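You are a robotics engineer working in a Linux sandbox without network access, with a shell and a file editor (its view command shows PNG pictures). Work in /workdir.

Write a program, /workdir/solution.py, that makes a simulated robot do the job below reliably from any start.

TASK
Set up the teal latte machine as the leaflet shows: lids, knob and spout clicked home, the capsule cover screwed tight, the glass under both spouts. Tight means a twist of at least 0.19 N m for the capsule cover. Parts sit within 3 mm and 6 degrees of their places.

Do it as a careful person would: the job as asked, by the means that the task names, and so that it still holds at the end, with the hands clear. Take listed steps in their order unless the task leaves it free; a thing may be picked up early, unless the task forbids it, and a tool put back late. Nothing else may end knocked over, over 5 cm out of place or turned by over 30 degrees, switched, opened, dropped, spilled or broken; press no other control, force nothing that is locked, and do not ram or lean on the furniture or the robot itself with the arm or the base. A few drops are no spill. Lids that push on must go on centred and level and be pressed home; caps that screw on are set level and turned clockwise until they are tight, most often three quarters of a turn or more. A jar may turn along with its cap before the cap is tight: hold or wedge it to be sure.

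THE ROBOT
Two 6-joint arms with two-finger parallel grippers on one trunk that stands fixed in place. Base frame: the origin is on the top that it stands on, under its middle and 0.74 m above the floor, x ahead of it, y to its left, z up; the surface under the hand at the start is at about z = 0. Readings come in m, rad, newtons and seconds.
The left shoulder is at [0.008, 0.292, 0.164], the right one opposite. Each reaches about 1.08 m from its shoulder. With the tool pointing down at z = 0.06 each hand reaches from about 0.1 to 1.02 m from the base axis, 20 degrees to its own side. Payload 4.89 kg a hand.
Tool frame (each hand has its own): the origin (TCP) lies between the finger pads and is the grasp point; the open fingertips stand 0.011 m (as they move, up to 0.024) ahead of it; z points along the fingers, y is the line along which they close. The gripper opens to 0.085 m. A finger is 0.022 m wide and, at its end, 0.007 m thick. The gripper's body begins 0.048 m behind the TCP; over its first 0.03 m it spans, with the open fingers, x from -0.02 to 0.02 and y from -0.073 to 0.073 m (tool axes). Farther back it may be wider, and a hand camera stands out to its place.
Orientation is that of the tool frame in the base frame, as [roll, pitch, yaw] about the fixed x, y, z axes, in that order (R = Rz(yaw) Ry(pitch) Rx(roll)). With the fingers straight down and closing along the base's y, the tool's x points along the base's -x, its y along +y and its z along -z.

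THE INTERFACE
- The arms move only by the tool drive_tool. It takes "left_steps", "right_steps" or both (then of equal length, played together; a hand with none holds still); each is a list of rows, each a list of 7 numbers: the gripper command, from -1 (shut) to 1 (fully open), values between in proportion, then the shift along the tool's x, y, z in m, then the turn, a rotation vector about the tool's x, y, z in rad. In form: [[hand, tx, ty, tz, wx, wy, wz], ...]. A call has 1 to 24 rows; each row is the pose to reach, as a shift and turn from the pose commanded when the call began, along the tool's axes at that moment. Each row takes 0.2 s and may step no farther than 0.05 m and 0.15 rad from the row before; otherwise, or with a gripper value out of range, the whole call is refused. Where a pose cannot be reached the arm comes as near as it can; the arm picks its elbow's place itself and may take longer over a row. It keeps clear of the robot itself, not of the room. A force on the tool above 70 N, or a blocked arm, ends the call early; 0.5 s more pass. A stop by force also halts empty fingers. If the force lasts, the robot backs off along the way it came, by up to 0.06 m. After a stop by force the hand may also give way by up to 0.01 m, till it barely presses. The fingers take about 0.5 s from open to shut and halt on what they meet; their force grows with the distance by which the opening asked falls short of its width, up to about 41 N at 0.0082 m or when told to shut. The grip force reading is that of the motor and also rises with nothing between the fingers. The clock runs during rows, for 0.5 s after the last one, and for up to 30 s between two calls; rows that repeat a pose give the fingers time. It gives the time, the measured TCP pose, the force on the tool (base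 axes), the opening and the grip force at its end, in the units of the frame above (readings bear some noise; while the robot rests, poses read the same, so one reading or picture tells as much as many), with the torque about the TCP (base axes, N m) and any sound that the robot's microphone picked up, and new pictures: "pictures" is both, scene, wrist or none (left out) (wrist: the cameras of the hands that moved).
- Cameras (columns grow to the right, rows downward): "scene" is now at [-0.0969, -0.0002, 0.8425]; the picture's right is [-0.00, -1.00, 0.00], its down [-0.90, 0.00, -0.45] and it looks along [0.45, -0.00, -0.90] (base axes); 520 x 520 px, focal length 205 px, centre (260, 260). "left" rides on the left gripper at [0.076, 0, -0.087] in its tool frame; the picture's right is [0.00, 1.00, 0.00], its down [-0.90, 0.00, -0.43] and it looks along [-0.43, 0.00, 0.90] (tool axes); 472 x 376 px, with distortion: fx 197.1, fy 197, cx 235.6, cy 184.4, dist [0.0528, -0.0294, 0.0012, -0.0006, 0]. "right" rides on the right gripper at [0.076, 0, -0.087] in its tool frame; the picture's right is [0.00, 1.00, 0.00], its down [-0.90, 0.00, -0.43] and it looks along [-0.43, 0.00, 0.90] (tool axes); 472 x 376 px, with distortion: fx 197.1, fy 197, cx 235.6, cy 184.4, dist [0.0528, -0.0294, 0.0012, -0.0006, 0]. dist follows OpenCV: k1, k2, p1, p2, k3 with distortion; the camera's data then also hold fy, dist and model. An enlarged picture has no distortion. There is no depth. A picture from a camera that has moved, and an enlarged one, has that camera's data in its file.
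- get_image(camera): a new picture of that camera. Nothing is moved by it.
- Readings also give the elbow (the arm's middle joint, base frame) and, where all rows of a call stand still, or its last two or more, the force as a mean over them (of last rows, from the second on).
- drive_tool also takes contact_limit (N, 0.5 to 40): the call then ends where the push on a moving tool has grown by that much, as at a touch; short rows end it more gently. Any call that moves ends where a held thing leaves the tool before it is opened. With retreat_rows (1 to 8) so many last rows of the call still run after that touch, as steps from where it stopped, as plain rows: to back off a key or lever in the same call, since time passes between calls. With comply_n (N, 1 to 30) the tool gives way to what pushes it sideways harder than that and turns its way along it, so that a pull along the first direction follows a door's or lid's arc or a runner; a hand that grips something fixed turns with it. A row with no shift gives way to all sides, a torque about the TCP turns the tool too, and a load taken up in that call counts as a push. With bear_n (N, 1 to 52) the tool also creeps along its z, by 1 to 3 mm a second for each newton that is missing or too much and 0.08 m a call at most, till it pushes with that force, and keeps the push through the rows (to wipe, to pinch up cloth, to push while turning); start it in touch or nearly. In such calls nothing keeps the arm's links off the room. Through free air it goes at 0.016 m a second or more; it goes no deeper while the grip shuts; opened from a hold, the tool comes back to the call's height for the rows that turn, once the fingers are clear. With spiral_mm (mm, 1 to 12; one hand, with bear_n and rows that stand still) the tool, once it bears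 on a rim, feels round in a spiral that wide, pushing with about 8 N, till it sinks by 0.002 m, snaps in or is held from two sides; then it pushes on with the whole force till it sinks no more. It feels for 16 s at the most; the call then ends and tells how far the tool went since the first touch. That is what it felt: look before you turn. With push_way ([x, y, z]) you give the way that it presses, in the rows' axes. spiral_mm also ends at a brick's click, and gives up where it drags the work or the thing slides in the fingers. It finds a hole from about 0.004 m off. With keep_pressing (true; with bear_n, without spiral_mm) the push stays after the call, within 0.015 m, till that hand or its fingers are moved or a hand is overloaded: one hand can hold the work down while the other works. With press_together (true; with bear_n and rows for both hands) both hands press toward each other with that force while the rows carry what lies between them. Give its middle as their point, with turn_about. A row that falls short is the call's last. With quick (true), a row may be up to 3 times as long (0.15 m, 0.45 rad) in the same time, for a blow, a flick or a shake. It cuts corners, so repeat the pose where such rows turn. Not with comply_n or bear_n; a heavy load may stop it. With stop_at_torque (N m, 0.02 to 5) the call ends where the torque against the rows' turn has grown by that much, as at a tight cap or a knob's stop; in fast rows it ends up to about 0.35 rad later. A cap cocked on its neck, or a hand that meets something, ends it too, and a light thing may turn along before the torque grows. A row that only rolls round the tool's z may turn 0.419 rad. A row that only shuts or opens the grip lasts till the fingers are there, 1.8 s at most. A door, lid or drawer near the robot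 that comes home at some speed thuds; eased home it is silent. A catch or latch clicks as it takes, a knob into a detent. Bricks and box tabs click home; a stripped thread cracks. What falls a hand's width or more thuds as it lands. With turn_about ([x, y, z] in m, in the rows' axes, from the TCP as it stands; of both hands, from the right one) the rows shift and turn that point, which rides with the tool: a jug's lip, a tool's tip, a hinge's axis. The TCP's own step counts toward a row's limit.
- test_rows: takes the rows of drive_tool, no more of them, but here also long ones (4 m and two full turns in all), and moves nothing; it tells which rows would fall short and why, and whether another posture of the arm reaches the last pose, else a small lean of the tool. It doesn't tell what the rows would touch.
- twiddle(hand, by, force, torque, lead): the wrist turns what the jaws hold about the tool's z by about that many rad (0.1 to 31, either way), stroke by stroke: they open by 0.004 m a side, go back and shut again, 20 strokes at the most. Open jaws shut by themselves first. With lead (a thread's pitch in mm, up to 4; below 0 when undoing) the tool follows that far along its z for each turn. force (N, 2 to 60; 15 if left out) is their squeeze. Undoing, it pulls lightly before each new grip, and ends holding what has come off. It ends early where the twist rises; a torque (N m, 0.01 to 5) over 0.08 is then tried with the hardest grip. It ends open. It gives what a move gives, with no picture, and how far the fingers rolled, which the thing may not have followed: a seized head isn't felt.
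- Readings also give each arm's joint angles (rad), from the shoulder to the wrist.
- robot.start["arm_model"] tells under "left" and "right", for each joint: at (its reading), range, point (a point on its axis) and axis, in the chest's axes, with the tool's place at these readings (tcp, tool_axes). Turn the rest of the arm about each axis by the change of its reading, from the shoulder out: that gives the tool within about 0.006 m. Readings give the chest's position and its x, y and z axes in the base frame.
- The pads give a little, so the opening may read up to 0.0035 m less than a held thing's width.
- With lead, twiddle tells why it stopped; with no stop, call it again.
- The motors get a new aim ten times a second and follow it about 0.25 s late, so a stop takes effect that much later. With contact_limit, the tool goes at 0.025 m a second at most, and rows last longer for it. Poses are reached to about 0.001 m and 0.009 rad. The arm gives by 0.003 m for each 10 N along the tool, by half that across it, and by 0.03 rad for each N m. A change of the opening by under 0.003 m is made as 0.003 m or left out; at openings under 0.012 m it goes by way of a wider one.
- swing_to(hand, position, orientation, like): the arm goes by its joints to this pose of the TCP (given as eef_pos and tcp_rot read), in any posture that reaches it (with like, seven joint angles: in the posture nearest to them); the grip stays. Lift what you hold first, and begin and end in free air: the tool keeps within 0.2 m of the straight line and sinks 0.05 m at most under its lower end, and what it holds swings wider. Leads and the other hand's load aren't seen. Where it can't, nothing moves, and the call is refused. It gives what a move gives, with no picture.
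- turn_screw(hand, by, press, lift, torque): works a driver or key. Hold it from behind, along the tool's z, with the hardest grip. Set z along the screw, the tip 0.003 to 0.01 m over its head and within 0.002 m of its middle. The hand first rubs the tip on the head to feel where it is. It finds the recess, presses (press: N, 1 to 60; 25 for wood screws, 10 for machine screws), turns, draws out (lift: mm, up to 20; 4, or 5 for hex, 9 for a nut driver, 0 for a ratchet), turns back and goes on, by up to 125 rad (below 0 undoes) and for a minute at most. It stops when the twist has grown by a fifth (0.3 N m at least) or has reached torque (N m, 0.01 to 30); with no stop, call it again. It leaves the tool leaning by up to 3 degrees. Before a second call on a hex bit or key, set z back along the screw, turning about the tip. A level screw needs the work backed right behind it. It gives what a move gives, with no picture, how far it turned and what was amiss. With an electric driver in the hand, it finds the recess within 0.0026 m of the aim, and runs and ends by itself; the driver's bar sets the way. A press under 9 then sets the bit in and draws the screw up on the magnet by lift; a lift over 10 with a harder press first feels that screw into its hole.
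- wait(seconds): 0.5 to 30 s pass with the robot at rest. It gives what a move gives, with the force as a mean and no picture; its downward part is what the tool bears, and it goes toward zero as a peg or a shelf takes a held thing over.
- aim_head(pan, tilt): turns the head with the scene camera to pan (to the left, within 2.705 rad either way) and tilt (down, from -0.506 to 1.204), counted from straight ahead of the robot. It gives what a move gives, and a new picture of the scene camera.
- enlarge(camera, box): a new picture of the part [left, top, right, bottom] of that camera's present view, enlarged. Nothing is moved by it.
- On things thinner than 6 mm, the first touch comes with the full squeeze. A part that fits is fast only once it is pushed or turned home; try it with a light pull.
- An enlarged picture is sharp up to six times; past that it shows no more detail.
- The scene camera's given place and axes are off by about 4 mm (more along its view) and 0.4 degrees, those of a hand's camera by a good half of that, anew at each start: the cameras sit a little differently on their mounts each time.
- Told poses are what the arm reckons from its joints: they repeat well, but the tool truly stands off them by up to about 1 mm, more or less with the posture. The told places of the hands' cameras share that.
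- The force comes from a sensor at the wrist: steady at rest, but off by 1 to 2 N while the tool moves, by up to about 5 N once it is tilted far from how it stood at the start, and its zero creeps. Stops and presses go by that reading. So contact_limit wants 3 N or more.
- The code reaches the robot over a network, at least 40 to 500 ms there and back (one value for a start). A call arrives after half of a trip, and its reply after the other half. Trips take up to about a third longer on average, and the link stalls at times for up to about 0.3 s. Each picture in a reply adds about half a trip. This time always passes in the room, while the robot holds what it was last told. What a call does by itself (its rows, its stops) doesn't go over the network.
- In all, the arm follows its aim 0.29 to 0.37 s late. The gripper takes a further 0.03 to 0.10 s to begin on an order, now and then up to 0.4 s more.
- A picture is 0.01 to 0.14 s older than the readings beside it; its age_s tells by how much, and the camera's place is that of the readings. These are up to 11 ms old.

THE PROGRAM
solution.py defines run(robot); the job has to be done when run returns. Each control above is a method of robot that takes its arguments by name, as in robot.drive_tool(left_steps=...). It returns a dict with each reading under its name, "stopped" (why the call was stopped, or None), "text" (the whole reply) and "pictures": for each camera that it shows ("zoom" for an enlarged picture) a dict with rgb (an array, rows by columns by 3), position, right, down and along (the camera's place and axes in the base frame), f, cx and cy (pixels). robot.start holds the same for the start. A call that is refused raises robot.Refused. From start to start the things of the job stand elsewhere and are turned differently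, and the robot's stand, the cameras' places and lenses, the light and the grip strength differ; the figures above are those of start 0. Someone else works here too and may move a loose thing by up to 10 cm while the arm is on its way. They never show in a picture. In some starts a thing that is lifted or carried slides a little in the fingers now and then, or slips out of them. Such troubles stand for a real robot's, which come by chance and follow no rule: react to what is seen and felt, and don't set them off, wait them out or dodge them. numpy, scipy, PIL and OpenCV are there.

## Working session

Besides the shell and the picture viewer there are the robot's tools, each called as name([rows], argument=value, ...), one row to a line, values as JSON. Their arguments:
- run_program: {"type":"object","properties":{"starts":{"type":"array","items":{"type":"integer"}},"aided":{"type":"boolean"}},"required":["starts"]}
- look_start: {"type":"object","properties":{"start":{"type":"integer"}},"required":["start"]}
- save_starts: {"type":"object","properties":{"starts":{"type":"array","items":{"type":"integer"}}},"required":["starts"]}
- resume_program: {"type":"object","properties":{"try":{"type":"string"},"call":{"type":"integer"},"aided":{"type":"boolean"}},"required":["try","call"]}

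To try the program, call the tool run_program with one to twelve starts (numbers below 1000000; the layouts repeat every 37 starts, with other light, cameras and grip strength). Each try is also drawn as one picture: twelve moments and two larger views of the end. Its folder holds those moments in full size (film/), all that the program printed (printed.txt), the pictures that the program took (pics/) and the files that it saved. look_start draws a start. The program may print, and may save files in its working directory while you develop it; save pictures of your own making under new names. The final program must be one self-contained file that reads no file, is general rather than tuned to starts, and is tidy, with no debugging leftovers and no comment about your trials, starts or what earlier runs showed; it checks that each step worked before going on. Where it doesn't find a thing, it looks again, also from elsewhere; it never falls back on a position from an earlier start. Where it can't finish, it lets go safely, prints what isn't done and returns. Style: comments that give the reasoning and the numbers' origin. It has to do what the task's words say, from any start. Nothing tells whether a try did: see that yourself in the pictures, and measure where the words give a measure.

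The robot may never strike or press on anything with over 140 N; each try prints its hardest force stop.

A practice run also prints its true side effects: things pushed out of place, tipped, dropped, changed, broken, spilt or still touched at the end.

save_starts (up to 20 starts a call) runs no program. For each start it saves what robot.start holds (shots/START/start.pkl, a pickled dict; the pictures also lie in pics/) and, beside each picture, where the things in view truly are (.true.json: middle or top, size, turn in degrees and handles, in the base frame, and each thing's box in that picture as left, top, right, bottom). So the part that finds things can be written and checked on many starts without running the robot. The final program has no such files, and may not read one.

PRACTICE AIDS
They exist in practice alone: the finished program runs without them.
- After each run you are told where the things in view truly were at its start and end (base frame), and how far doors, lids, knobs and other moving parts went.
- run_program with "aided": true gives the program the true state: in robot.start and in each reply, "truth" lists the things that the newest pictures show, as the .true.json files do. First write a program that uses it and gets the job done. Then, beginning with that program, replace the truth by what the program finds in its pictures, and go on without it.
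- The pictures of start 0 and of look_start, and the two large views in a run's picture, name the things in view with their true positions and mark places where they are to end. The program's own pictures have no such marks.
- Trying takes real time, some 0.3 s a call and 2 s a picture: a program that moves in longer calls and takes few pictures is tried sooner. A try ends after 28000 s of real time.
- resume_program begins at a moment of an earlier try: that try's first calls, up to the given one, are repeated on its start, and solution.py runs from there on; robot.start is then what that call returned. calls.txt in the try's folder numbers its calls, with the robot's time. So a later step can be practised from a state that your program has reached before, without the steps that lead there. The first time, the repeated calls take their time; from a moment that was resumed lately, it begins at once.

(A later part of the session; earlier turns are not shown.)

```bash
cd /workdir && cat src/f_arm.py src/g_cell.py
```

```text
# ------------------------------------------------------------------- arms

class Arm:
    """The kinematics of one arm, elbow up, with the lengths of robot.start['arm_model'].

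    The left arm is the mirror image of the right one, so both are worked out as a right arm.
    """
    UPPER, FORE, SHOULDER, ASIDE, WRIST, TOOL = .425, .392, .164, .134, .1, .2421
    # The joints' ranges less a reserve, and off the stretched elbow and the flat wrist, where small steps
    # of the tool ask for large ones of the joints. A tighter elbow would fold the wrist onto the shoulder.
    LOW = np.array([-2.9, -1.6, .3, -1.05, .4, -2.97])
    HIGH = np.array([2.9, 1.9, 2.74, 4.65, 2.74, 2.97])
    # Radii of the balls of links(): column, shoulder, upper arm, elbow, forearm, wrist.
    RADII = np.repeat([.078, .066, .058, .066, .048, .05], [3, 3, 6, 4, 6, 8])
    # Towards things, each long link counts as thick all along as the housings at its ends.
    BULK = np.maximum(RADII, np.repeat([0, .086, 0, .082, 0, .076, 0], [4, 1, 1, 6, 3, 8, 7]))

    def __init__(self, base):
        self.mirror = np.array([1., -np.sign(base[1]), 1.])
        self.base = np.array([base[0], -abs(base[1]), self.SHOULDER])
        # The balls are rough, so the links keep this much more away from things.
        self.margin = 3 * MM

    @staticmethod
    def _plane(pan):
        return np.c_[np.cos(pan), np.sin(pan), 0 * pan], np.c_[-np.sin(pan), np.cos(pan), 0 * pan]

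    def solve(self, poses):
        """Joint angles for each of these tool poses; NaN where there are none."""
        poses = np.reshape(poses, (-1, 4, 4))
        x, z, tcp = (poses[:, :3, k] * self.mirror for k in (0, 2, 3))
        wrist = tcp - self.TOOL * z - self.base
        with np.errstate(invalid='ignore'):
            pan = np.arctan2(wrist[:, 1], wrist[:, 0]) - np.arcsin(self.ASIDE / np.hypot(*wrist[:, :2].T))
            ahead, side = self._plane(pan)
            link = unit(np.cross(z, side))
            end = wrist - self.WRIST * link
            far, high = (end * ahead).sum(1), end[:, 2]
            elbow = np.arccos((far ** 2 + high ** 2 - self.UPPER ** 2 - self.FORE ** 2) / (2 * self.UPPER * self.FORE))
            lift = np.arctan2(far, high) - np.arctan2(self.FORE * np.sin(elbow), self.UPPER + self.FORE * np.cos(elbow))
            pitch = lift + elbow + math.pi / 2 - np.arctan2((link * ahead).sum(1), link[:, 2])
            roll = np.arctan2((x * np.cross(link, z)).sum(1), -(x * link).sum(1))
            joints = np.c_[pan, lift, elbow, wrap(pitch - 1.8) + 1.8, np.arccos((z * side).sum(1)), roll]
        joints[~((joints > self.LOW) & (joints < self.HIGH)).all(1)] = np.nan
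        return joints

    def links(self, joints):
        """The tool poses, and the middles of the balls that fill the links, for these joints."""
        pan, lift, elbow, pitch, swing, roll = np.reshape(joints, (-1, 6)).T
        ahead, side = self._plane(pan)

        def leaning(angle):
            return np.sin(angle)[:, None] * ahead + np.cos(angle)[:, None] * UP

        upper, fore = self.UPPER * leaning(lift), self.FORE * leaning(lift + elbow)
        link = leaning(lift + elbow + math.pi / 2 - pitch)
        z = np.cos(swing)[:, None] * side + np.sin(swing)[:, None] * np.cross(side, link)
        x = np.sin(roll)[:, None] * np.cross(link, z) - np.cos(roll)[:, None] * link
        end = upper + fore + self.ASIDE * side
        wrist = end + self.WRIST * link
        balls = ([0 * side + UP * d for d in (-.13, -.06, .01)] + [side * d for d in (.07, .138, .158)]
                 + [upper * k / 7 + .138 * side for k in range(1, 7)]
                 + [upper + side * d for d in (.158, .11, .06, .01)]
                 + [upper + fore * k / 7 + .007 * side for k in range(1, 7)]
                 + [end - side * d for d in (.127, .09, .05)] + [end + link * d for d in (-.02, .04)]
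                 + [wrist + z * d for d in (-.02, .02, .05)])
        poses = np.tile(np.eye(4), (len(pan), 1, 1))
        x, z = x * self.mirror, z * self.mirror
        poses[:, :3] = np.dstack([x, np.cross(z, x), z, (self.base + wrist) * self.mirror + self.TOOL * z])
        return poses, (self.base + np.stack(balls, 1)) * self.mirror


def carried(poses, points):
    """These points of the tool frame, for each of the poses."""
    return points[:, :3] @ poses[:, :3, :3].transpose(0, 2, 1) + poses[:, None, :3, 3]


def block_gaps(points, frame, size):
    """Distance from each point to a block with rounded upright corners; negative inside."""
    local = np.abs((points - frame[:3, 3]) @ frame[:3, :3]) - size[:3]
    x, y, z = local[..., 0] + size[3], local[..., 1] + size[3], local[..., 2]
    side = np.hypot(np.maximum(x, 0), np.maximum(y, 0)) + np.minimum(np.maximum(x, y), 0) - size[3]
    return np.hypot(np.maximum(side, 0), np.maximum(z, 0)) + np.minimum(np.maximum(side, z), 0)


def blocks_of(places):
    return [(pose @ frame, size) for thing, pose in places.items() for frame, size in thing.shape.blocks]


def clearance(points, places):
    """Distance from each point to the nearest of these things."""
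    return np.min([np.ones(points.shape[:-1])] + [block_gaps(points, *block) for block in blocks_of(places)], axis=0)


def ball_gaps(middles, radii, others, other_radii):
    """The least gap between two sets of balls, for each row."""
    squares = ((middles ** 2).sum(-1)[..., None] + (others ** 2).sum(-1)[..., None, :]
               - 2 * middles @ np.swapaxes(others, -1, -2))
    return (np.sqrt(np.maximum(squares, 0)) - radii[:, None] - other_radii).min((-1, -2))


def small_steps(postures):
    return np.vstack([np.linspace(a, b, 2 + int(np.abs(b - a).max() / .025)) for a, b in zip(postures, postures[1:])])


class Space:
    """The room that one arm has, among the things at their places and beside the other arm."""
    FAR = .05

    def __init__(self, arm, places, other, other_joints):
        """With other_joints None, the other arm counts only with its fixed column."""
        self.arm = arm
        self.blocks = blocks_of(places)
        poses, links = other.links(np.zeros(6) if other_joints is None else other_joints)
        body = hand_balls(.085)[1]
        count = 3 if other_joints is None else None
        self.other = np.vstack([links[0], carried(poses, body)[0], poses[0, :3, 3]])[:count]
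        # The robot itself refuses to come close to its other arm.
        self.other_radii = np.r_[other.RADII, body[:, 3], .055][:count] + .02
        # The shoulder sweeps low round the column. No way leads past a tall thing that stands there.
        swings = np.arange(-100, 101) * .025
        shoulders = arm.links(np.outer(arm.joints[0] + swings, (1, 0, 0, 0, 0, 0)))[1][:, 3:6]
        gaps = (clearance(shoulders, places) - arm.BULK[3:6]).min(1)
        blocked = swings[gaps < min(6 * MM, gaps[100] - MM)]
        self.pans = arm.joints[0] + np.r_[blocked[blocked < 0].max(initial=-9), blocked[blocked > 0].min(initial=9)]

    def gaps(self, joints, width, load=None, landing=False):
        """The least free distance (FAR at the most, -1 out of reach) in each posture.

        load is (part, its pose in the tool). In landing, the fingers may come down close to
        what lies under them.
        """
        joints = np.reshape(joints, (-1, 6))
        gaps = np.full(len(joints), -1.)
        valid = np.isfinite(joints).all(1) & (joints[:, 0] > self.pans[0]) & (joints[:, 0] < self.pans[1])
        if not valid.any():
            return gaps
        poses, links = self.arm.links(joints[valid])
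        fingers, body = hand_balls(round(width, 3))
        if load:
            hull = apply(load[1], load[0].shape.hull)
            fingers = np.vstack([fingers, np.c_[hull, np.full(len(hull), 2 * MM)]])
        groups = [(links[:, 6:], self.arm.BULK[6:] + self.arm.margin, False),
                  (carried(poses, body), body[:, 3], False), (carried(poses, fingers), fingers[:, 3], landing)]
        least = np.minimum(self.FAR, ball_gaps(links[:, 6:], self.arm.RADII[6:] + 4 * MM, self.other, self.other_radii))
        for middles, radii, lands in groups:
            centre, lowest = middles.mean(1), (middles[..., 2] - radii).min(1)
            extent = (np.linalg.norm(middles - centre[:, None], axis=2) + radii).max(1)
            for frame, size in self.blocks:
                rows = block_gaps(centre, frame, size) - extent < least
                if lands:
                    rows &= lowest < frame[2, 3] + np.abs(frame[2, :3]) @ size[:3] - MM
                if rows.any():
                    least[rows] = np.minimum(least[rows], (block_gaps(middles[rows], frame, size) - radii).min(1))
        for middles, radii, _ in groups[1:]:
            least = np.minimum(least, ball_gaps(middles, radii, self.other, self.other_radii))
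            least = np.minimum(least, ball_gaps(middles, radii, links[:, :20], self.arm.RADII[:20] + .01))
        folded = ball_gaps(links[:, 22:], self.arm.RADII[22:], links[:, :12], self.arm.RADII[:12] + .022)
        gaps[valid] = np.minimum(least, folded)
        return gaps

    def line_gaps(self, lines, width):
        """The least gap along each of these chains of tool poses, which lead to a part or away from it."""
        joints = self.arm.solve(lines).reshape(len(lines), -1, 6)
        # A jump of a joint means that the wrist would have to unwind on the way.
        joints[~(np.abs(np.diff(joints, axis=1)).max((1, 2), initial=0) < 1)] = np.nan
        return self.gaps(joints, width, landing=True).reshape(len(lines), -1).min(1)

    def route(self, start, goal, width, load=None, floor=0., patience=200):
        """Joint angles, in small steps, of a free way between two postures; or None.

        The lowest way straight over the things, and over the floor, comes first: a load that
        slips then falls least far.
        """
        ends = np.array([start, goal])
        tight = self.gaps(ends, width, load) - 1.5 * MM
        if not np.isfinite(ends).all() or tight[1] < -1.5 * MM:
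            return None
        poses = self.arm.links(ends)[0]

        def free(postures):
            """Away from its ends a way keeps 20 mm clear of everything."""
            away = np.linalg.norm(self.arm.links(postures)[0][:, None, :3, 3] - poses[:, :3, 3], axis=2)
            needed = np.minimum(.02, (tight + .1 * np.maximum(away - .03, 0)).min(1))
            return self.gaps(postures, width, load) >= needed

        def climb(end, height):
            """The postures up from one end; a tilted hand may first draw back from under something."""
            pose = poses[end]
            rise = max(0, height - pose[2, 3]) * UP
            back = -.05 * unit(pose[:3, 2] * (1, 1, 0)) + min(.02, rise[2]) * UP
            for first in (rise / 4, back):
                way = np.vstack([ends[end], self.arm.solve([shift(*first + (rise - first[2] * UP) * k / 3) @ pose
                                                            for k in range(4)])])
                if np.isfinite(way).all() and free(small_steps(way)).all():
                    return way
            return ends[end:end + 1]

        for height in np.arange(max(floor, poses[:, 2, 3].min()), .56, .04):
            way = small_steps([*climb(0, height), *climb(1, height)[::-1]])
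            if free(way[::4]).all() and free(way).all():
                return way
        return self.roam([list(climb(end, .3)) for end in (0, 1)], free, patience)

    def roam(self, stems, free, patience):
        """Grow a tree of free ways from each stem, towards chance postures, till the two meet."""
        trees = [[stem[:k + 1] for k in range(len(stem))] for stem in stems]

        def grow(tree, target):
            way = min(tree, key=lambda way: norm((way[-1] - target) * (1, 1, 1, .5, .5, .2)))
            steps = small_steps([way[-1], target])
            count = int(np.argmin(np.r_[free(steps), False]))
            if count == len(steps) or count > 4:
                tree.append(way + [steps[-1 if count == len(steps) else count - 3]])
            return count == len(steps)

        for attempt in range(patience):
            stray = CHANCE.normal(0, (.4, .35, .45, .25, .25, .6))
            # The wrist makes up for shoulder and elbow, so that the hand stays about as level as it is.
            stray[3] += stray[1] + stray[2]
            target = stems[0][-1] + (stems[1][-1] - stems[0][-1]) * CHANCE.uniform() + stray
            first, second = trees[::1 if attempt % 2 else -1]
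            grow(first, np.clip(target, self.arm.LOW + .1, self.arm.HIGH - .1))
            if grow(second, first[-1][-1]):
                way, kept = trees[0][-1] + trees[1][-1][::-1], [0]
                while kept[-1] < len(way) - 1:
                    kept.append(next(k for k in range(len(way) - 1, kept[-1], -1)
                                     if k == kept[-1] + 1 or free(small_steps([way[kept[-1]], way[k]])).all()))
                return small_steps([way[k] for k in kept])
        return None


# -------------------------------------------------------------- the robot

class Trouble(Exception):
    """A step has not worked; the text tells what was seen or felt."""


class Hand(Arm):
    """An arm with its latest readings, its camera, and what it holds: (part, its pose in the tool)."""

    def __init__(self, side, start):
        super().__init__(start['arm_model'][side]['point'][0])
        self.side = side
        self.opening = .085
        self.load = None
        self.read(start)
        self.camera = Camera(start['pictures'][side], self.pose)

    def read(self, reply):
        self.pose = shift(*reply[self.side + '_eef_pos'])
        self.pose[:3, :3] = Rotation.from_euler('xyz', reply[self.side + '_tcp_rot']).as_matrix()
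        self.joints = np.delete(reply[self.side + '_joint angles'], 2)
        self.width = float(np.clip(reply[self.side + '_gripper_width'], 0, .085))
        self.force = np.array(reply[self.side + '_contact_force'], float)

    @property
    def load_pose(self):
        return self.pose @ self.load[1]

    @property
    def pads_yaw(self):
        """The heading of the pads' faces, across the line along which they close."""
        return math.atan2(-self.pose[0, 1], self.pose[1, 1])

    def carrying_to(self, pose):
        """The tool pose that brings the load to this pose."""
        return pose @ inv(self.load[1])


class Camera:
    """A camera's lens and whole picture, and how it rides on its carrier: as told, and the correction to that."""

    def __init__(self, picture, carrier):
        self.whole = {key: picture[key] for key in ('rgb', 'f', 'cx', 'cy')}
        told = shift(*picture['position'])
        told[:3, :3] = Rotation.from_matrix(np.transpose([picture[k] for k in ('right', 'down', 'along')])).as_matrix()
        self.on_carrier = inv(carrier) @ told
        self.mount = np.zeros(6)


def eased(length):
    """Stops from 0 to 1 along a way that is this many full steps long, slower at both ends.

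    The last stop comes twice: the arm lags by a third of a second, and readings are wanted at rest.
    """
    speeds = [min(1., .35 * (k + 1)) for k in range(int(length / 2) + 3)]
    count = next(n for n in range(1, len(speeds) + 1) if 2 * sum(speeds[:n]) >= length)
    steps = np.array(speeds[:count] + speeds[count - 1::-1] + [0])
    return np.cumsum(steps) / steps.sum()


class Cell:
    """The robot, and where the things are thought to be."""

    def __init__(self, robot):
        self.robot = robot
        self.hands = [Hand('left', robot.start), Hand('right', robot.start)]
        self.scene = Camera(robot.start['pictures']['scene'], np.eye(4))
        self.places = {BENCH: np.eye(4), MAST: np.eye(4)}
        self.seated = []
        # The parts that have fallen at some time, and so may lie in any attitude.
        self.dropped = set()
        # (thing, pose) for where a missing thing may be: still to be looked at, and looked at in vain.
        self.hunches, self.tried = [], []
        # Where to search first. The arms' feet hide most from the scene camera.
        self.trail = [hand.base * hand.mirror for hand in self.hands]
        self.last_seen = {}
        # Whether the part in work has clicked home or has been screwed tight.
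        self.fast = False
        # Whether the machine has had a jolt since the parts that lie loose on it were last seen.
        self.shaken = False
        # After one hard stop, every move is made slowly and ends at a touch.
        self.wary = False

    def call(self, control, **arguments):
        try:
            reply = getattr(self.robot, control)(**arguments)
        except self.robot.Refused as refusal:
            raise Trouble(f'{control} was refused: {refusal}') from refusal
        for hand in self.hands:
            if hand.side + '_eef_pos' in reply:
                hand.read(reply)
        self.fast |= 'snap' in reply['text']
        self.wary |= 'passed its limit' in str(reply['stopped'])
        for hand in self.hands:
            stop = str(hand.side + '_steps' in arguments and reply['stopped'])
            hand.margin += .012 * ('on something' in stop)
            # Shut on a load, the fingers stand some 8 mm wider than they are asked to.
            if hand.load and ('left the tool' in stop or hand.width < hand.opening + MM):
                part, pose, hand.load = hand.load[0], hand.load_pose, None
                # It has fallen into its seat, if it was over that, or else onto the bench.
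                seat = self.places[part.host] @ part.seat if part.host in self.places else np.eye(4)
                over = norm(seat[:2, 3] - pose[:2, 3]) < .03
                self.dropped.add(part)
                self.lose(part, standing(*pose[:2, 3], yaw_of(pose), over * seat[2, 3]))
                raise Trouble(f'the {part.name} has slipped out of the fingers')
        return reply

    def other(self, hand):
        return self.hands[hand is self.hands[0]]

    def unfitted(self):
        return [part for part in PARTS if part not in self.seated]

    def missing(self):
        held = [hand.load[0] for hand in self.hands if hand.load]
        return [thing for thing in (MACHINE, BLOCK, *PARTS) if thing not in (*self.places, *self.seated, *held)]

    def attitudes(self, things):
        """(thing, rest, span of headings) for each way in which these things may stand or lie.

        Much looks nearly the same turned by half, so each half turn counts as a way of its own.
        """
        return [(thing, rest, (start, min(start + math.pi, last))) for thing in things
                for rest, (first, last) in thing.rests + thing.falls * (thing in self.dropped)
                for start in np.arange(first, max(last, first + DEG), math.pi)]

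    def lose(self, thing, pose):
        """Give up a thing's place, with those of the parts on it, and search from this pose on."""
        stuck = [part for part in IN_BLOCK if part not in self.seated]
        for lost in (thing, *{MACHINE: self.seated, BLOCK: stuck}.get(thing, ())):
            self.places.pop(lost, None)
        self.hunches.append((thing, pose))
        self.trail = [pose[:3, 3]]
        self.last_seen[thing] = pose

    def open_hunches(self):
        """The hunches that are still worth a look; the block's holes count among them."""
        holes = [(part, self.places[BLOCK] @ hole) for part, hole in IN_BLOCK.items() if BLOCK in self.places]
        return [(thing, pose) for thing, pose in holes + self.hunches
                if thing in self.missing() and vacant(thing, pose, self.places)
                and not any(other is thing and alike(thing, pose, there) for other, there in self.tried)]

    def with_seated(self, places):
        """Add to these places those of the parts that sit on the machine."""
        for part in self.seated:
            if part.host in places:
                places.setdefault(part, places[part.host] @ part.seat)
        return places

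    def space(self, hand, beside=True):
        """The hand's room among all that is known or suspected, with the other arm beside it or not."""
        places = self.with_seated({**dict(self.open_hunches()[::-1]), **self.places})
        return Space(hand, places, self.other(hand), self.other(hand).joints if beside else None)

    def drive(self, hand, poses, **options):
        """Play these tool poses as rows. Gives the last reply, at the first stop at the latest."""
        origin = hand.pose
        for first in range(0, len(poses), 24):
            steps = [inv(origin) @ pose for pose in poses[first:first + 24]]
            rows = [[hand.opening / .0425 - 1, *map(float, step[:3, 3]), *map(float, rotvec(step))] for step in steps]
            reply = self.call('drive_tool', **{hand.side + '_steps': rows}, **options)
            if reply['stopped']:
                break
            origin = origin @ steps[-1]
        return reply

    def line(self, hand, goal, step=.02, **options):
        """Go straight to the goal, by at most this step (m) a row."""
        way = inv(hand.pose) @ goal
        length = max(norm(way[:3, 3]) / step, norm(rotvec(way)) / .1)
        return self.drive(hand, [between(hand.pose, goal, share) for share in eased(length)], **options)

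    def go(self, hand, goal, step=.02, **options):
        """Go straight to the goal, where nothing should be in the way."""
        self.arrive(hand, goal, self.line(hand, goal, step, **(self.guard() | options)))

    def guard(self):
        """15 N is well above what the wrist's sensor is off by in a tilted, moving hand."""
        return dict(contact_limit=15) if self.wary else {}

    def arrive(self, hand, goal, reply):
        if reply['stopped']:
            raise Trouble(f'the {hand.side} hand was {reply["stopped"].split(";")[0]}')
        if norm(hand.pose[:3, 3] - goal[:3, 3]) > .01:
            raise Trouble(f'the {hand.side} hand fell short of its goal')

    def settle(self, hand, goal, point=(0, 0, 0), within=.2 * MM):
        """Work off what the joints' play leaves between the goal and this point of the tool."""
        for _ in range(4):
            if norm((apply(goal, point) - apply(hand.pose, point))[:2]) < within:
                break
            self.go(hand, goal)

    def jaws(self, hand, opening):
        hand.opening = float(np.clip(opening, 0, .085))
        self.drive(hand, [hand.pose] * 2)

    def route(self, hand, joints, patience=200):
        """While a thing's place isn't known, the hand keeps above the tallest."""
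        return self.space(hand).route(hand.joints, joints, hand.width, hand.load, .25 * bool(self.missing()), patience)

    def gets_to(self, hand, postures):
        """Go to the first of these postures to which there is a free way, and tell whether there was one."""
        for joints in postures:
            if np.abs(joints - hand.joints).max() < .01:
                return True
            if (way := self.route(hand, joints)) is not None:
                self.follow(hand, way, self.guard())
                return True
        return False

    def travel(self, hand, goal, feeling=0.):
        """Go to this tool pose by a way that is clear of everything. The planner has found one before, by chance.

        Within the distance 'feeling' of the goal the hand goes slowly and stops at a touch.
        """
        way = self.route(hand, hand.solve(goal)[0], 1000)
        if way is None:
            raise Trouble(f'no free way for the {hand.side} hand')
        points = hand.links(way)[0][:, :3, 3]
        near = np.argmax(np.linalg.norm(points - points[-1], axis=1) < feeling) if feeling else len(way)
        for stretch, guard in ((way[:near + 1], self.guard()), (way[near:], dict(contact_limit=8))):
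            if len(stretch) > 1:
                self.follow(hand, stretch, guard)

    def follow(self, hand, way, guard):
        poses = hand.links(way)[0]
        # Rows may step 0.05 m and 0.15 rad; a load is carried more gently.
        lengths = [max(norm(b[:3, 3] - a[:3, 3]) / (.03 if hand.load else .04), norm(rotvec(inv(a) @ b)) / .125)
                   for a, b in zip(poses, poses[1:])]
        along = np.r_[0, np.cumsum(lengths)]
        stops = eased(along[-1]) * along[-1]
        rows = hand.links(np.transpose([np.interp(stops, along, q) for q in way.T]))[0]
        self.arrive(hand, poses[-1], self.drive(hand, rows, **guard))

    def outlook(self, hand, joints=None, picture=None):
        """What this hand's camera (None: the scene camera) has in sight, as the arm stands or with these joints.

        Without a picture it serves to work out what would show.
        """
        camera, carrier, shapes, balls = hand.camera if hand else self.scene, np.eye(4), [], []
        for each in self.hands:
            supposed = each is hand and joints is not None
            poses, links = each.links(joints if supposed else each.joints)
            pose = poses[0] if supposed else each.pose
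            carrier = pose if each is hand else carrier
            balls.append(np.c_[links[0], each.RADII])
            shapes.append((hand_shape(round(each.width, 3)), pose))
            if each.load:
                shapes.append((each.load[0].shape, pose @ each.load[1]))
        return View(picture or camera.whole, carrier @ camera.on_carrier, camera.mount,
                    self.places, shapes, np.vstack(balls))

    def look(self, hand, points, margin=.012):
        """A picture by this hand's camera (None: the scene camera), enlarged to these points and a margin (m)."""
        view = self.outlook(hand)
        in_camera = apply(inv(view.pose), points)
        pixels, pad = view.pixels(in_camera), margin * view.f / max(in_camera[:, 2].min(), .05)
        low, high = np.clip(pixels.min(0) - pad, 0, view.size), np.clip(pixels.max(0) + pad, 0, view.size)
        # Enlarging by more than six shows no more detail.
        span = view.size * np.clip(((high - low) / view.size).max(), 1 / 6, 1)
        corner = np.clip((low + high - span) / 2, 0, view.size - span)
        box = [int(round(edge)) for edge in (*corner, *(corner + span))]
        reply = self.call('enlarge', camera=hand.side if hand else 'scene', box=box)
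        return self.outlook(hand, picture=reply['pictures']['zoom'])
```

```bash
cd /workdir && cat src/h_plan.py
```

```text
# --------------------------------------------------------------- planning

# rest: the idle arm's joints. tool: the pose, in the part's frame, of the grip as it is turned for taking.
# spot: where on the bench the part goes (None: into its seat), spin: how it is turned there.
Plan = namedtuple('Plan', 'cost part hand rest grip tool spot spin')

# Room between each finger and a part, on the way to it and from it.
PLAY = 6 * MM
# The tray is let into its bay this far out, so that the fingers stay in front of the machine.
TRAY_OUT = 26 * MM
# An idle arm holds its hand high: (pan in degrees towards the middle, lift, elbow).
RESTS = np.array([(pan * DEG, lift, elbow, lift + elbow, math.pi / 2, 0) for pan, lift, elbow in
                  ((0, -.25, 1.7), (0, -.7, 1.95), (-25, -.25, 1.7), (-25, -.7, 1.95), (20, -.15, 1.55),
                   (25, -.7, 1.95), (0, -.15, 1.35), (0, -1.05, 2.05), (25, -1.05, 2.05), (50, -1.05, 2.05),
                   (20, .15, .9), (45, -.1, 1.), (45, .25, .75), (45, -.4, 1.1), (60, -.05, .75), (60, .3, .5),
                   (75, 0, .6))])


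def opened(width):
    return min(.085, width + 2 * PLAY)


def chain(corners, count):
    """Poses along the straight lines between these."""
    return [corners[0]] + [between(a, b, k / count) for a, b in zip(corners, corners[1:]) for k in range(1, count + 1)]


def hover(part, pose, tool):
    """The tool above its grip on a part, with the fingertips 35 mm higher than the part."""
    tool = pose @ tool
    # The way down runs along the pads, which stand aslant on a part that leans.
    way = UP - tool[2, 1] * tool[:3, 1]
    height = part.shape.heights(pose)[1] + .035 - apply(tool, (0, 0, fingertip(.085)))[2]
    return shift(*way * height / way[2]) @ tool


def backed(tool):
    """The tool drawn back so far that its fingers are clear of what they held."""
    return tool @ shift(z=-.05)


class Planner(Cell):
    """Works out which hand takes a part, how, and what has to make way first."""

    def __init__(self, robot):
        super().__init__(robot)
        self.failures = Counter()

    def loose(self, places):
        return {part: places[part] for part in PARTS if part in places and part not in self.seated + list(IN_BLOCK)}

    def seat_of(self, part, host=None):
        """Where the hand lets go of a part, by its host's place or by this pose of the host."""
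        seat = (self.places[part.host] if host is None else host) @ part.seat
        return seat @ shift(y=-TRAY_OUT) if part is TRAY else seat

    def way_in(self, part, goal):
        """A part's poses on its way to a goal: where it is looked at, just before it enters, and there."""
        def off(front, height):
            return shift(*self.places.get(MACHINE, goal)[:3, :3] @ (0, -front, height)) @ goal

        if on_bench(part, goal):
            return [raised(goal, .04), raised(goal, 4 * MM), goal]
        if part is GLASS:
            # It slides in from the front, sinking as it goes: the milk spout passes only 5 mm over its rim.
            return [off(.08, 4.5 * MM), off(0, 2 * MM), goal]
        # The hand is too tall to lift the grid straight over the tray, under the machine's head.
        return [off(.02 * (part is GRID), part.depth + .035), off(0, part.depth + 3 * MM), goal]

    def tray_push(self, hand, places):
        """The shut fingers' poses above the tray's front, before it, and where it is home; or None."""
        machine, fingers = self.places[MACHINE], hand_balls(0)[0]
        ways = []
        for lean, spin in itertools.product((12, 22), (0, 45, -45, 90, -90)):
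            tool = tool_at((3 * MM, 0, .018), 90 * DEG, lean * DEG, 0) @ turn(z=spin * DEG)
            middles = apply(tool, fingers[:, :3])
            foremost = (middles[:, 1] + fingers[:, 3])[middles[:, 2] < .032].max()
            ways.append([machine @ shift(0, -.082 - foremost - front, height) @ tool
                         for front, height in ((TRAY_OUT + 6 * MM, .05), (TRAY_OUT + 6 * MM, 0), (0, 0))])
        pushed = [TRAY, GRID] if GRID in self.seated else [TRAY]
        space = Space(hand, without(places, *pushed), self.other(hand), None)
        gaps = space.line_gaps([chain(way, 3) for way in ways], 0)
        return ways[gaps.argmax()] if gaps.max() > 3 * MM else None

    def fingertip_press(self, hand, part):
        """The shut fingers' poses above a part's top and on it; or None."""
        top, ways = apply(self.places[part], (0, 0, part.height)), []
        for tilt, yaw in itertools.product((0, 12, -12, 25, -25), range(0, 360, 30)):
            # A tilted hand presses with the lower corner of its pads, 11 mm off their middle.
            tool = tool_at(top, yaw * DEG, tilt * DEG, 0) @ shift(x=-11 * MM * np.sign(tilt))
            ways.append([raised(tool, .03), tool])
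        gaps = Space(hand, without(self.places, part), self.other(hand), self.other(hand).joints).line_gaps(ways, 0)
        costs = np.arange(len(ways)) // 12 + .2 * np.abs(hand.solve([way[0] for way in ways]) - hand.joints).sum(1)
        costs = np.where(gaps > 3 * MM, costs + .01 / np.maximum(gaps, 1e-4), np.inf)
        return ways[costs.argmin()] if np.isfinite(costs.min()) else None

    def rests(self, hand):
        """The postures in which this arm may idle, its present one first."""
        rests = RESTS[self.space(hand, beside=False).gaps(RESTS, .085, hand.load) > .012]
        return sorted(rests, key=lambda rest: np.abs(rest - hand.joints).max() > .05) or [hand.joints]

    def options(self, part, pose, grips, places, line):
        """For each hand and each grip that has room along line(tool): the cost, the part's turn, and the line.

        'pose' is where the part is when it is taken or let go.
        """
        spaces = {hand: Space(hand, without(places, part), self.other(hand), None) for hand in self.hands}
        # The fingers come from above, and they close level on a part that has fallen flat.
        out, slope = {}, .1 if fallen(pose) and lies_flat(part, pose) else .6
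        for grip in grips:
            rises = [(pose @ spin @ grip.tool)[2] for spin in part.turns]
            spins = [spin for spin, rise in zip(part.turns, rises) if rise[2] < -.3 and abs(rise[1]) < slope]
            lines = [line(spin @ grip.tool) for spin in spins]
            for hand in self.hands if lines else ():
                gaps = spaces[hand].line_gaps(lines, opened(grip.width))
                pan, _, elbow, _, _, roll = hand.solve([poses[-1] for poses in lines]).T
                strain = (.15 * np.abs(roll) + 3 * np.maximum(np.abs(elbow - 1.7) - .7, 0)
                          + 1.5 * np.maximum(pan - .8, 0))
                costs = np.where(gaps > 2.5 * MM, .02 / np.maximum(gaps, 1e-4) + strain, np.inf)
                best = costs.argmin()
                if np.isfinite(costs[best]):
                    out[hand, grip] = costs[best], spins[best], lines[best]
        return out

    def takes(self, part, places):
        pose = places[part]
        return self.options(part, pose, part.fallen_grips if fallen(pose) else part.grips, places,
                            lambda tool: chain([hover(part, pose, tool), pose @ tool], 3))

    def puts(self, part, goal, places, takes):
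        """The options for bringing a part to a goal, among these pairs of a hand and a grip."""
        way = chain(self.way_in(part, goal), 3)
        hulls = np.array([apply(pose, part.shape.hull) for pose in way])
        if clearance(hulls, self.loose(without(places, part))).min() < 4 * MM:
            return {}
        if not on_bench(part, goal):
            # The cover is turned about the tool's axis, and a push across that axis bends the wrist.
            steepest = 0 if part is COVER else 15 if part.catch and part not in IN_BLOCK else 90
            hands = [hand for hand in self.hands if part is not TRAY or self.tray_push(hand, places)]
            takes = [(hand, grip) for hand, grip in takes if hand in hands and grip.tilt <= steepest]
        out = self.options(part, goal, dict.fromkeys(grip for _, grip in takes), places,
                           lambda tool: [pose @ tool for pose in way] + [backed(goal @ tool)])
        return {pair: out[pair] for pair in takes if pair in out}

    def plan(self, part, spot=None, taken=None):
        """The best way to bring a part to this spot, or else to its seat; or None.

        It is taken from its place, unless it has been taken by an earlier plan.
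        """
        goal = self.seat_of(part) if spot is None else spot
        takes = ({(taken.hand, taken.grip): (0, taken.tool @ inv(taken.grip.tool), [taken.hand.pose])} if taken
                 else self.takes(part, self.places))
        plans, beside = [], {}
        for (hand, grip), put in self.puts(part, goal, self.places, takes).items():
            if hand not in beside:
                other = self.other(hand)
                beside[hand] = [(rest, Space(hand, {}, other, rest)) for rest in self.rests(other)]
            take = takes[hand, grip]
            cost = take[0] + put[0] + grip.cost + self.failures[hand, grip] ** 2 + self.failures[hand, part]
            joints = hand.solve(take[2] + put[2])
            clear = ((order, rest) for order, (rest, space) in enumerate(beside[hand])
                     if space.gaps(joints, .085).min() > 5 * MM)
            plans += [Plan(cost + .3 * order, part, hand, rest, grip, take[1] @ grip.tool, spot, put[1] @ inv(take[1]))
                      for order, rest in itertools.islice(clear, 2)]
        feasible = []
        for plan in sorted(plans, key=lambda plan: plan.cost)[:8]:
            hand = plan.hand
            above, entry = hand.solve([takes[hand, plan.grip][2][0],
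                                       self.way_in(part, goal @ plan.spin)[0] @ plan.tool])
            there, back = (Space(hand, places, self.other(hand), plan.rest)
                           for places in (self.places, without(self.places, part)))
            way = back.route(above, entry, plan.grip.width, (part, inv(plan.tool)))
            if way is not None and (taken or there.route(hand.joints, above, .085) is not None):
                # A load that slips from high up may land anyhow, so 0.1 m of height count like 15 degrees of tilt.
                heights = carried(hand.links(way)[0], inv(plan.tool)[None, :3, 3])[..., 2]
                feasible.append(plan._replace(cost=plan.cost + 10 * heights.max()))
            if len(feasible) > 3:
                break
        return min(feasible, key=lambda plan: plan.cost, default=None)

    def spots(self, part, here, rest):
        """Poses in which a part may wait on the bench in this rest, the roomiest and those nearest to 'here' first."""
        if part in IN_BLOCK and not fallen(rest):
            # It can't stand, but in a hole. In its own, with its arm swung past the knob, the spout has most room.
            for yaw in (140, 133, 147) if part is SPOUT and part.host in self.seated else ():
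                yield raised(self.seat_of(part), part.catch) @ turn(z=yaw * DEG)
            for yaw in range(0, 360, 45) if BLOCK in self.places else ():
                yield self.places[BLOCK] @ shift(*IN_BLOCK[part][:3, 3]) @ turn(z=yaw * DEG)
            return
        radius = np.hypot(*apply(rest, part.shape.hull)[:, :2].T).max()
        points = np.array([(x, y, .01) for x in np.arange(.1, .53, .02) for y in np.arange(-.44, .47, .02)])
        room = clearance(points, without(self.places, part, BENCH)) - radius
        for hand in self.hands:
            # The shoulder sweeps 0.22 m round the arm's foot.
            room = np.minimum(room, np.hypot(*(points - hand.base * hand.mirror)[:, :2].T) - .2 - radius / 2)
        # The lane in front of the bay stays free for the tray, the grid and the glass.
        machine = self.places.get(MACHINE, np.eye(4))
        u, v = apply(inv(machine), points)[:, :2].T
        room = np.minimum(room, np.maximum(np.abs(u) - .06, -v - .17) - radius)
        away = np.hypot(*(points - here[:3, 3])[:, :2].T)
        merit = np.minimum(room, .07) - .04 * away
        yaws = (0, 90, 45, -45, 180, -90, 135, -135)[:8 if fallen(rest) else 4 if len(part.turns) < 3 else 1]
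        for _ in range(8):
            best = points[merit.argmax()]
            if room[merit.argmax()] < .015:
                return
            for yaw in yaws:
                yield standing(*best[:2], yaw_of(machine) + yaw * DEG) @ rest
            merit[np.hypot(*(points - best)[:, :2].T) < .07] = -1

    def aside(self, part, helps, rest=np.eye(4)):
        """A plan that sets a loose part down on a free spot where it helps; or None."""
        takes = self.takes(part, self.places)
        for spot in self.spots(part, self.places[part], rest) if takes else ():
            if self.puts(part, spot, self.places, takes) and helps({**self.places, part: spot}):
                if plan := self.plan(part, spot):
                    return plan
        return None

    def parking(self, hand):
        """A pose on the bench at which this hand can set down what it holds; or None."""
        part, held = hand.load[0], (hand, Grip(inv(hand.load[1]), hand.width, 0, 0))
        # If it fits none of its rests, it is let down as it hangs from upright fingers.
        hanging = turn(y=math.pi) @ hand.load[1]
        hanging = raised(hanging, max(-part.shape.heights(hanging)[0], fingertip(hand.width)))
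        for rest in [np.eye(4), *(rest for rest, _ in part.falls), hanging]:
            for spot in self.spots(part, hand.load_pose, rest):
                for _, spin, _ in self.puts(part, spot, self.places, [held]).values():
                    if self.route(hand, hand.solve(hand.carrying_to(self.way_in(part, spot @ spin)[0]))[0]) is not None:
                        return spot @ spin
        return None

    def reaches(self, part, goal, places):
        """Whether one grip serves both to take a part and to bring it to a goal."""
        return bool(self.puts(part, goal, places, self.takes(part, places)))

    def supposing(self, places):
        supposed = copy.copy(self)
        supposed.places = places
        return supposed

    def righting(self, part, twice=True):
        """A plan that turns a fallen part towards its feet, or else lays it where that can be done; or None."""
        def onward(places):
            return self.supposing(places).plan(part) or self.supposing(places).righting(part, False)

        lean = lean_of(self.places[part])
        for rest in sorted([np.eye(4)] + [rest for rest, _ in part.falls], key=lean_of):
            if lean_of(rest) < lean - .1:
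                plan = self.aside(part, bool, rest)
            else:
                plan = twice and lean_of(rest) < max(lean, 90 * DEG) + .1 and self.aside(part, onward, rest)
            if plan:
                return plan
        return None

    def detour(self, part):
        """A plan for a move to a free spot that brings this part nearer to its seat; or None.

        The part itself may wait there, turned for a better grip, or what stands in its way.
        """
        goal = self.seat_of(part)

        def direct(places):
            return self.reaches(part, goal, places)

        def by_a_spot(places):
            return bool(self.takes(part, places)
                        and self.puts(part, goal, places, list(itertools.product(self.hands, part.grips))))

        movable = not fallen(self.places[part]) and part not in IN_BLOCK and by_a_spot(self.places)
        if fallen(self.places[part]):
            plan = self.righting(part)
        else:
            plan = movable and self.aside(part, lambda places: self.supposing(places).plan(part))
        if plan:
            return plan
        # What is in the way shows when the loose parts are put back, the farthest first, on a bare bench.
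        loose = self.loose(without(self.places, part))
        places, blocking = without(self.places, *loose), []
        works = direct if direct(places) else by_a_spot
        ends = np.array([self.places[part][:2, 3], goal[:2, 3]])
        nearest = sorted(loose, key=lambda other: np.hypot(*(ends - loose[other][:2, 3]).T).min())
        for other in nearest[::-1] if works(places) else ():
            if works({**places, other: loose[other]}):
                places[other] = loose[other]
            else:
                blocking.insert(0, other)
        # If those are hemmed in themselves, their neighbours go first.
        for other in blocking + [other for other in nearest[:4] if blocking and other not in blocking]:
            if plan := self.aside(other, lambda after: works({**places, other: after[other]})):
                return plan
        # Else it is at least brought to where there are more ways to take it.
        ways = len(self.takes(part, self.places))
        return self.aside(part, lambda after: len(self.takes(part, after)) > ways + 1) if movable else None
```

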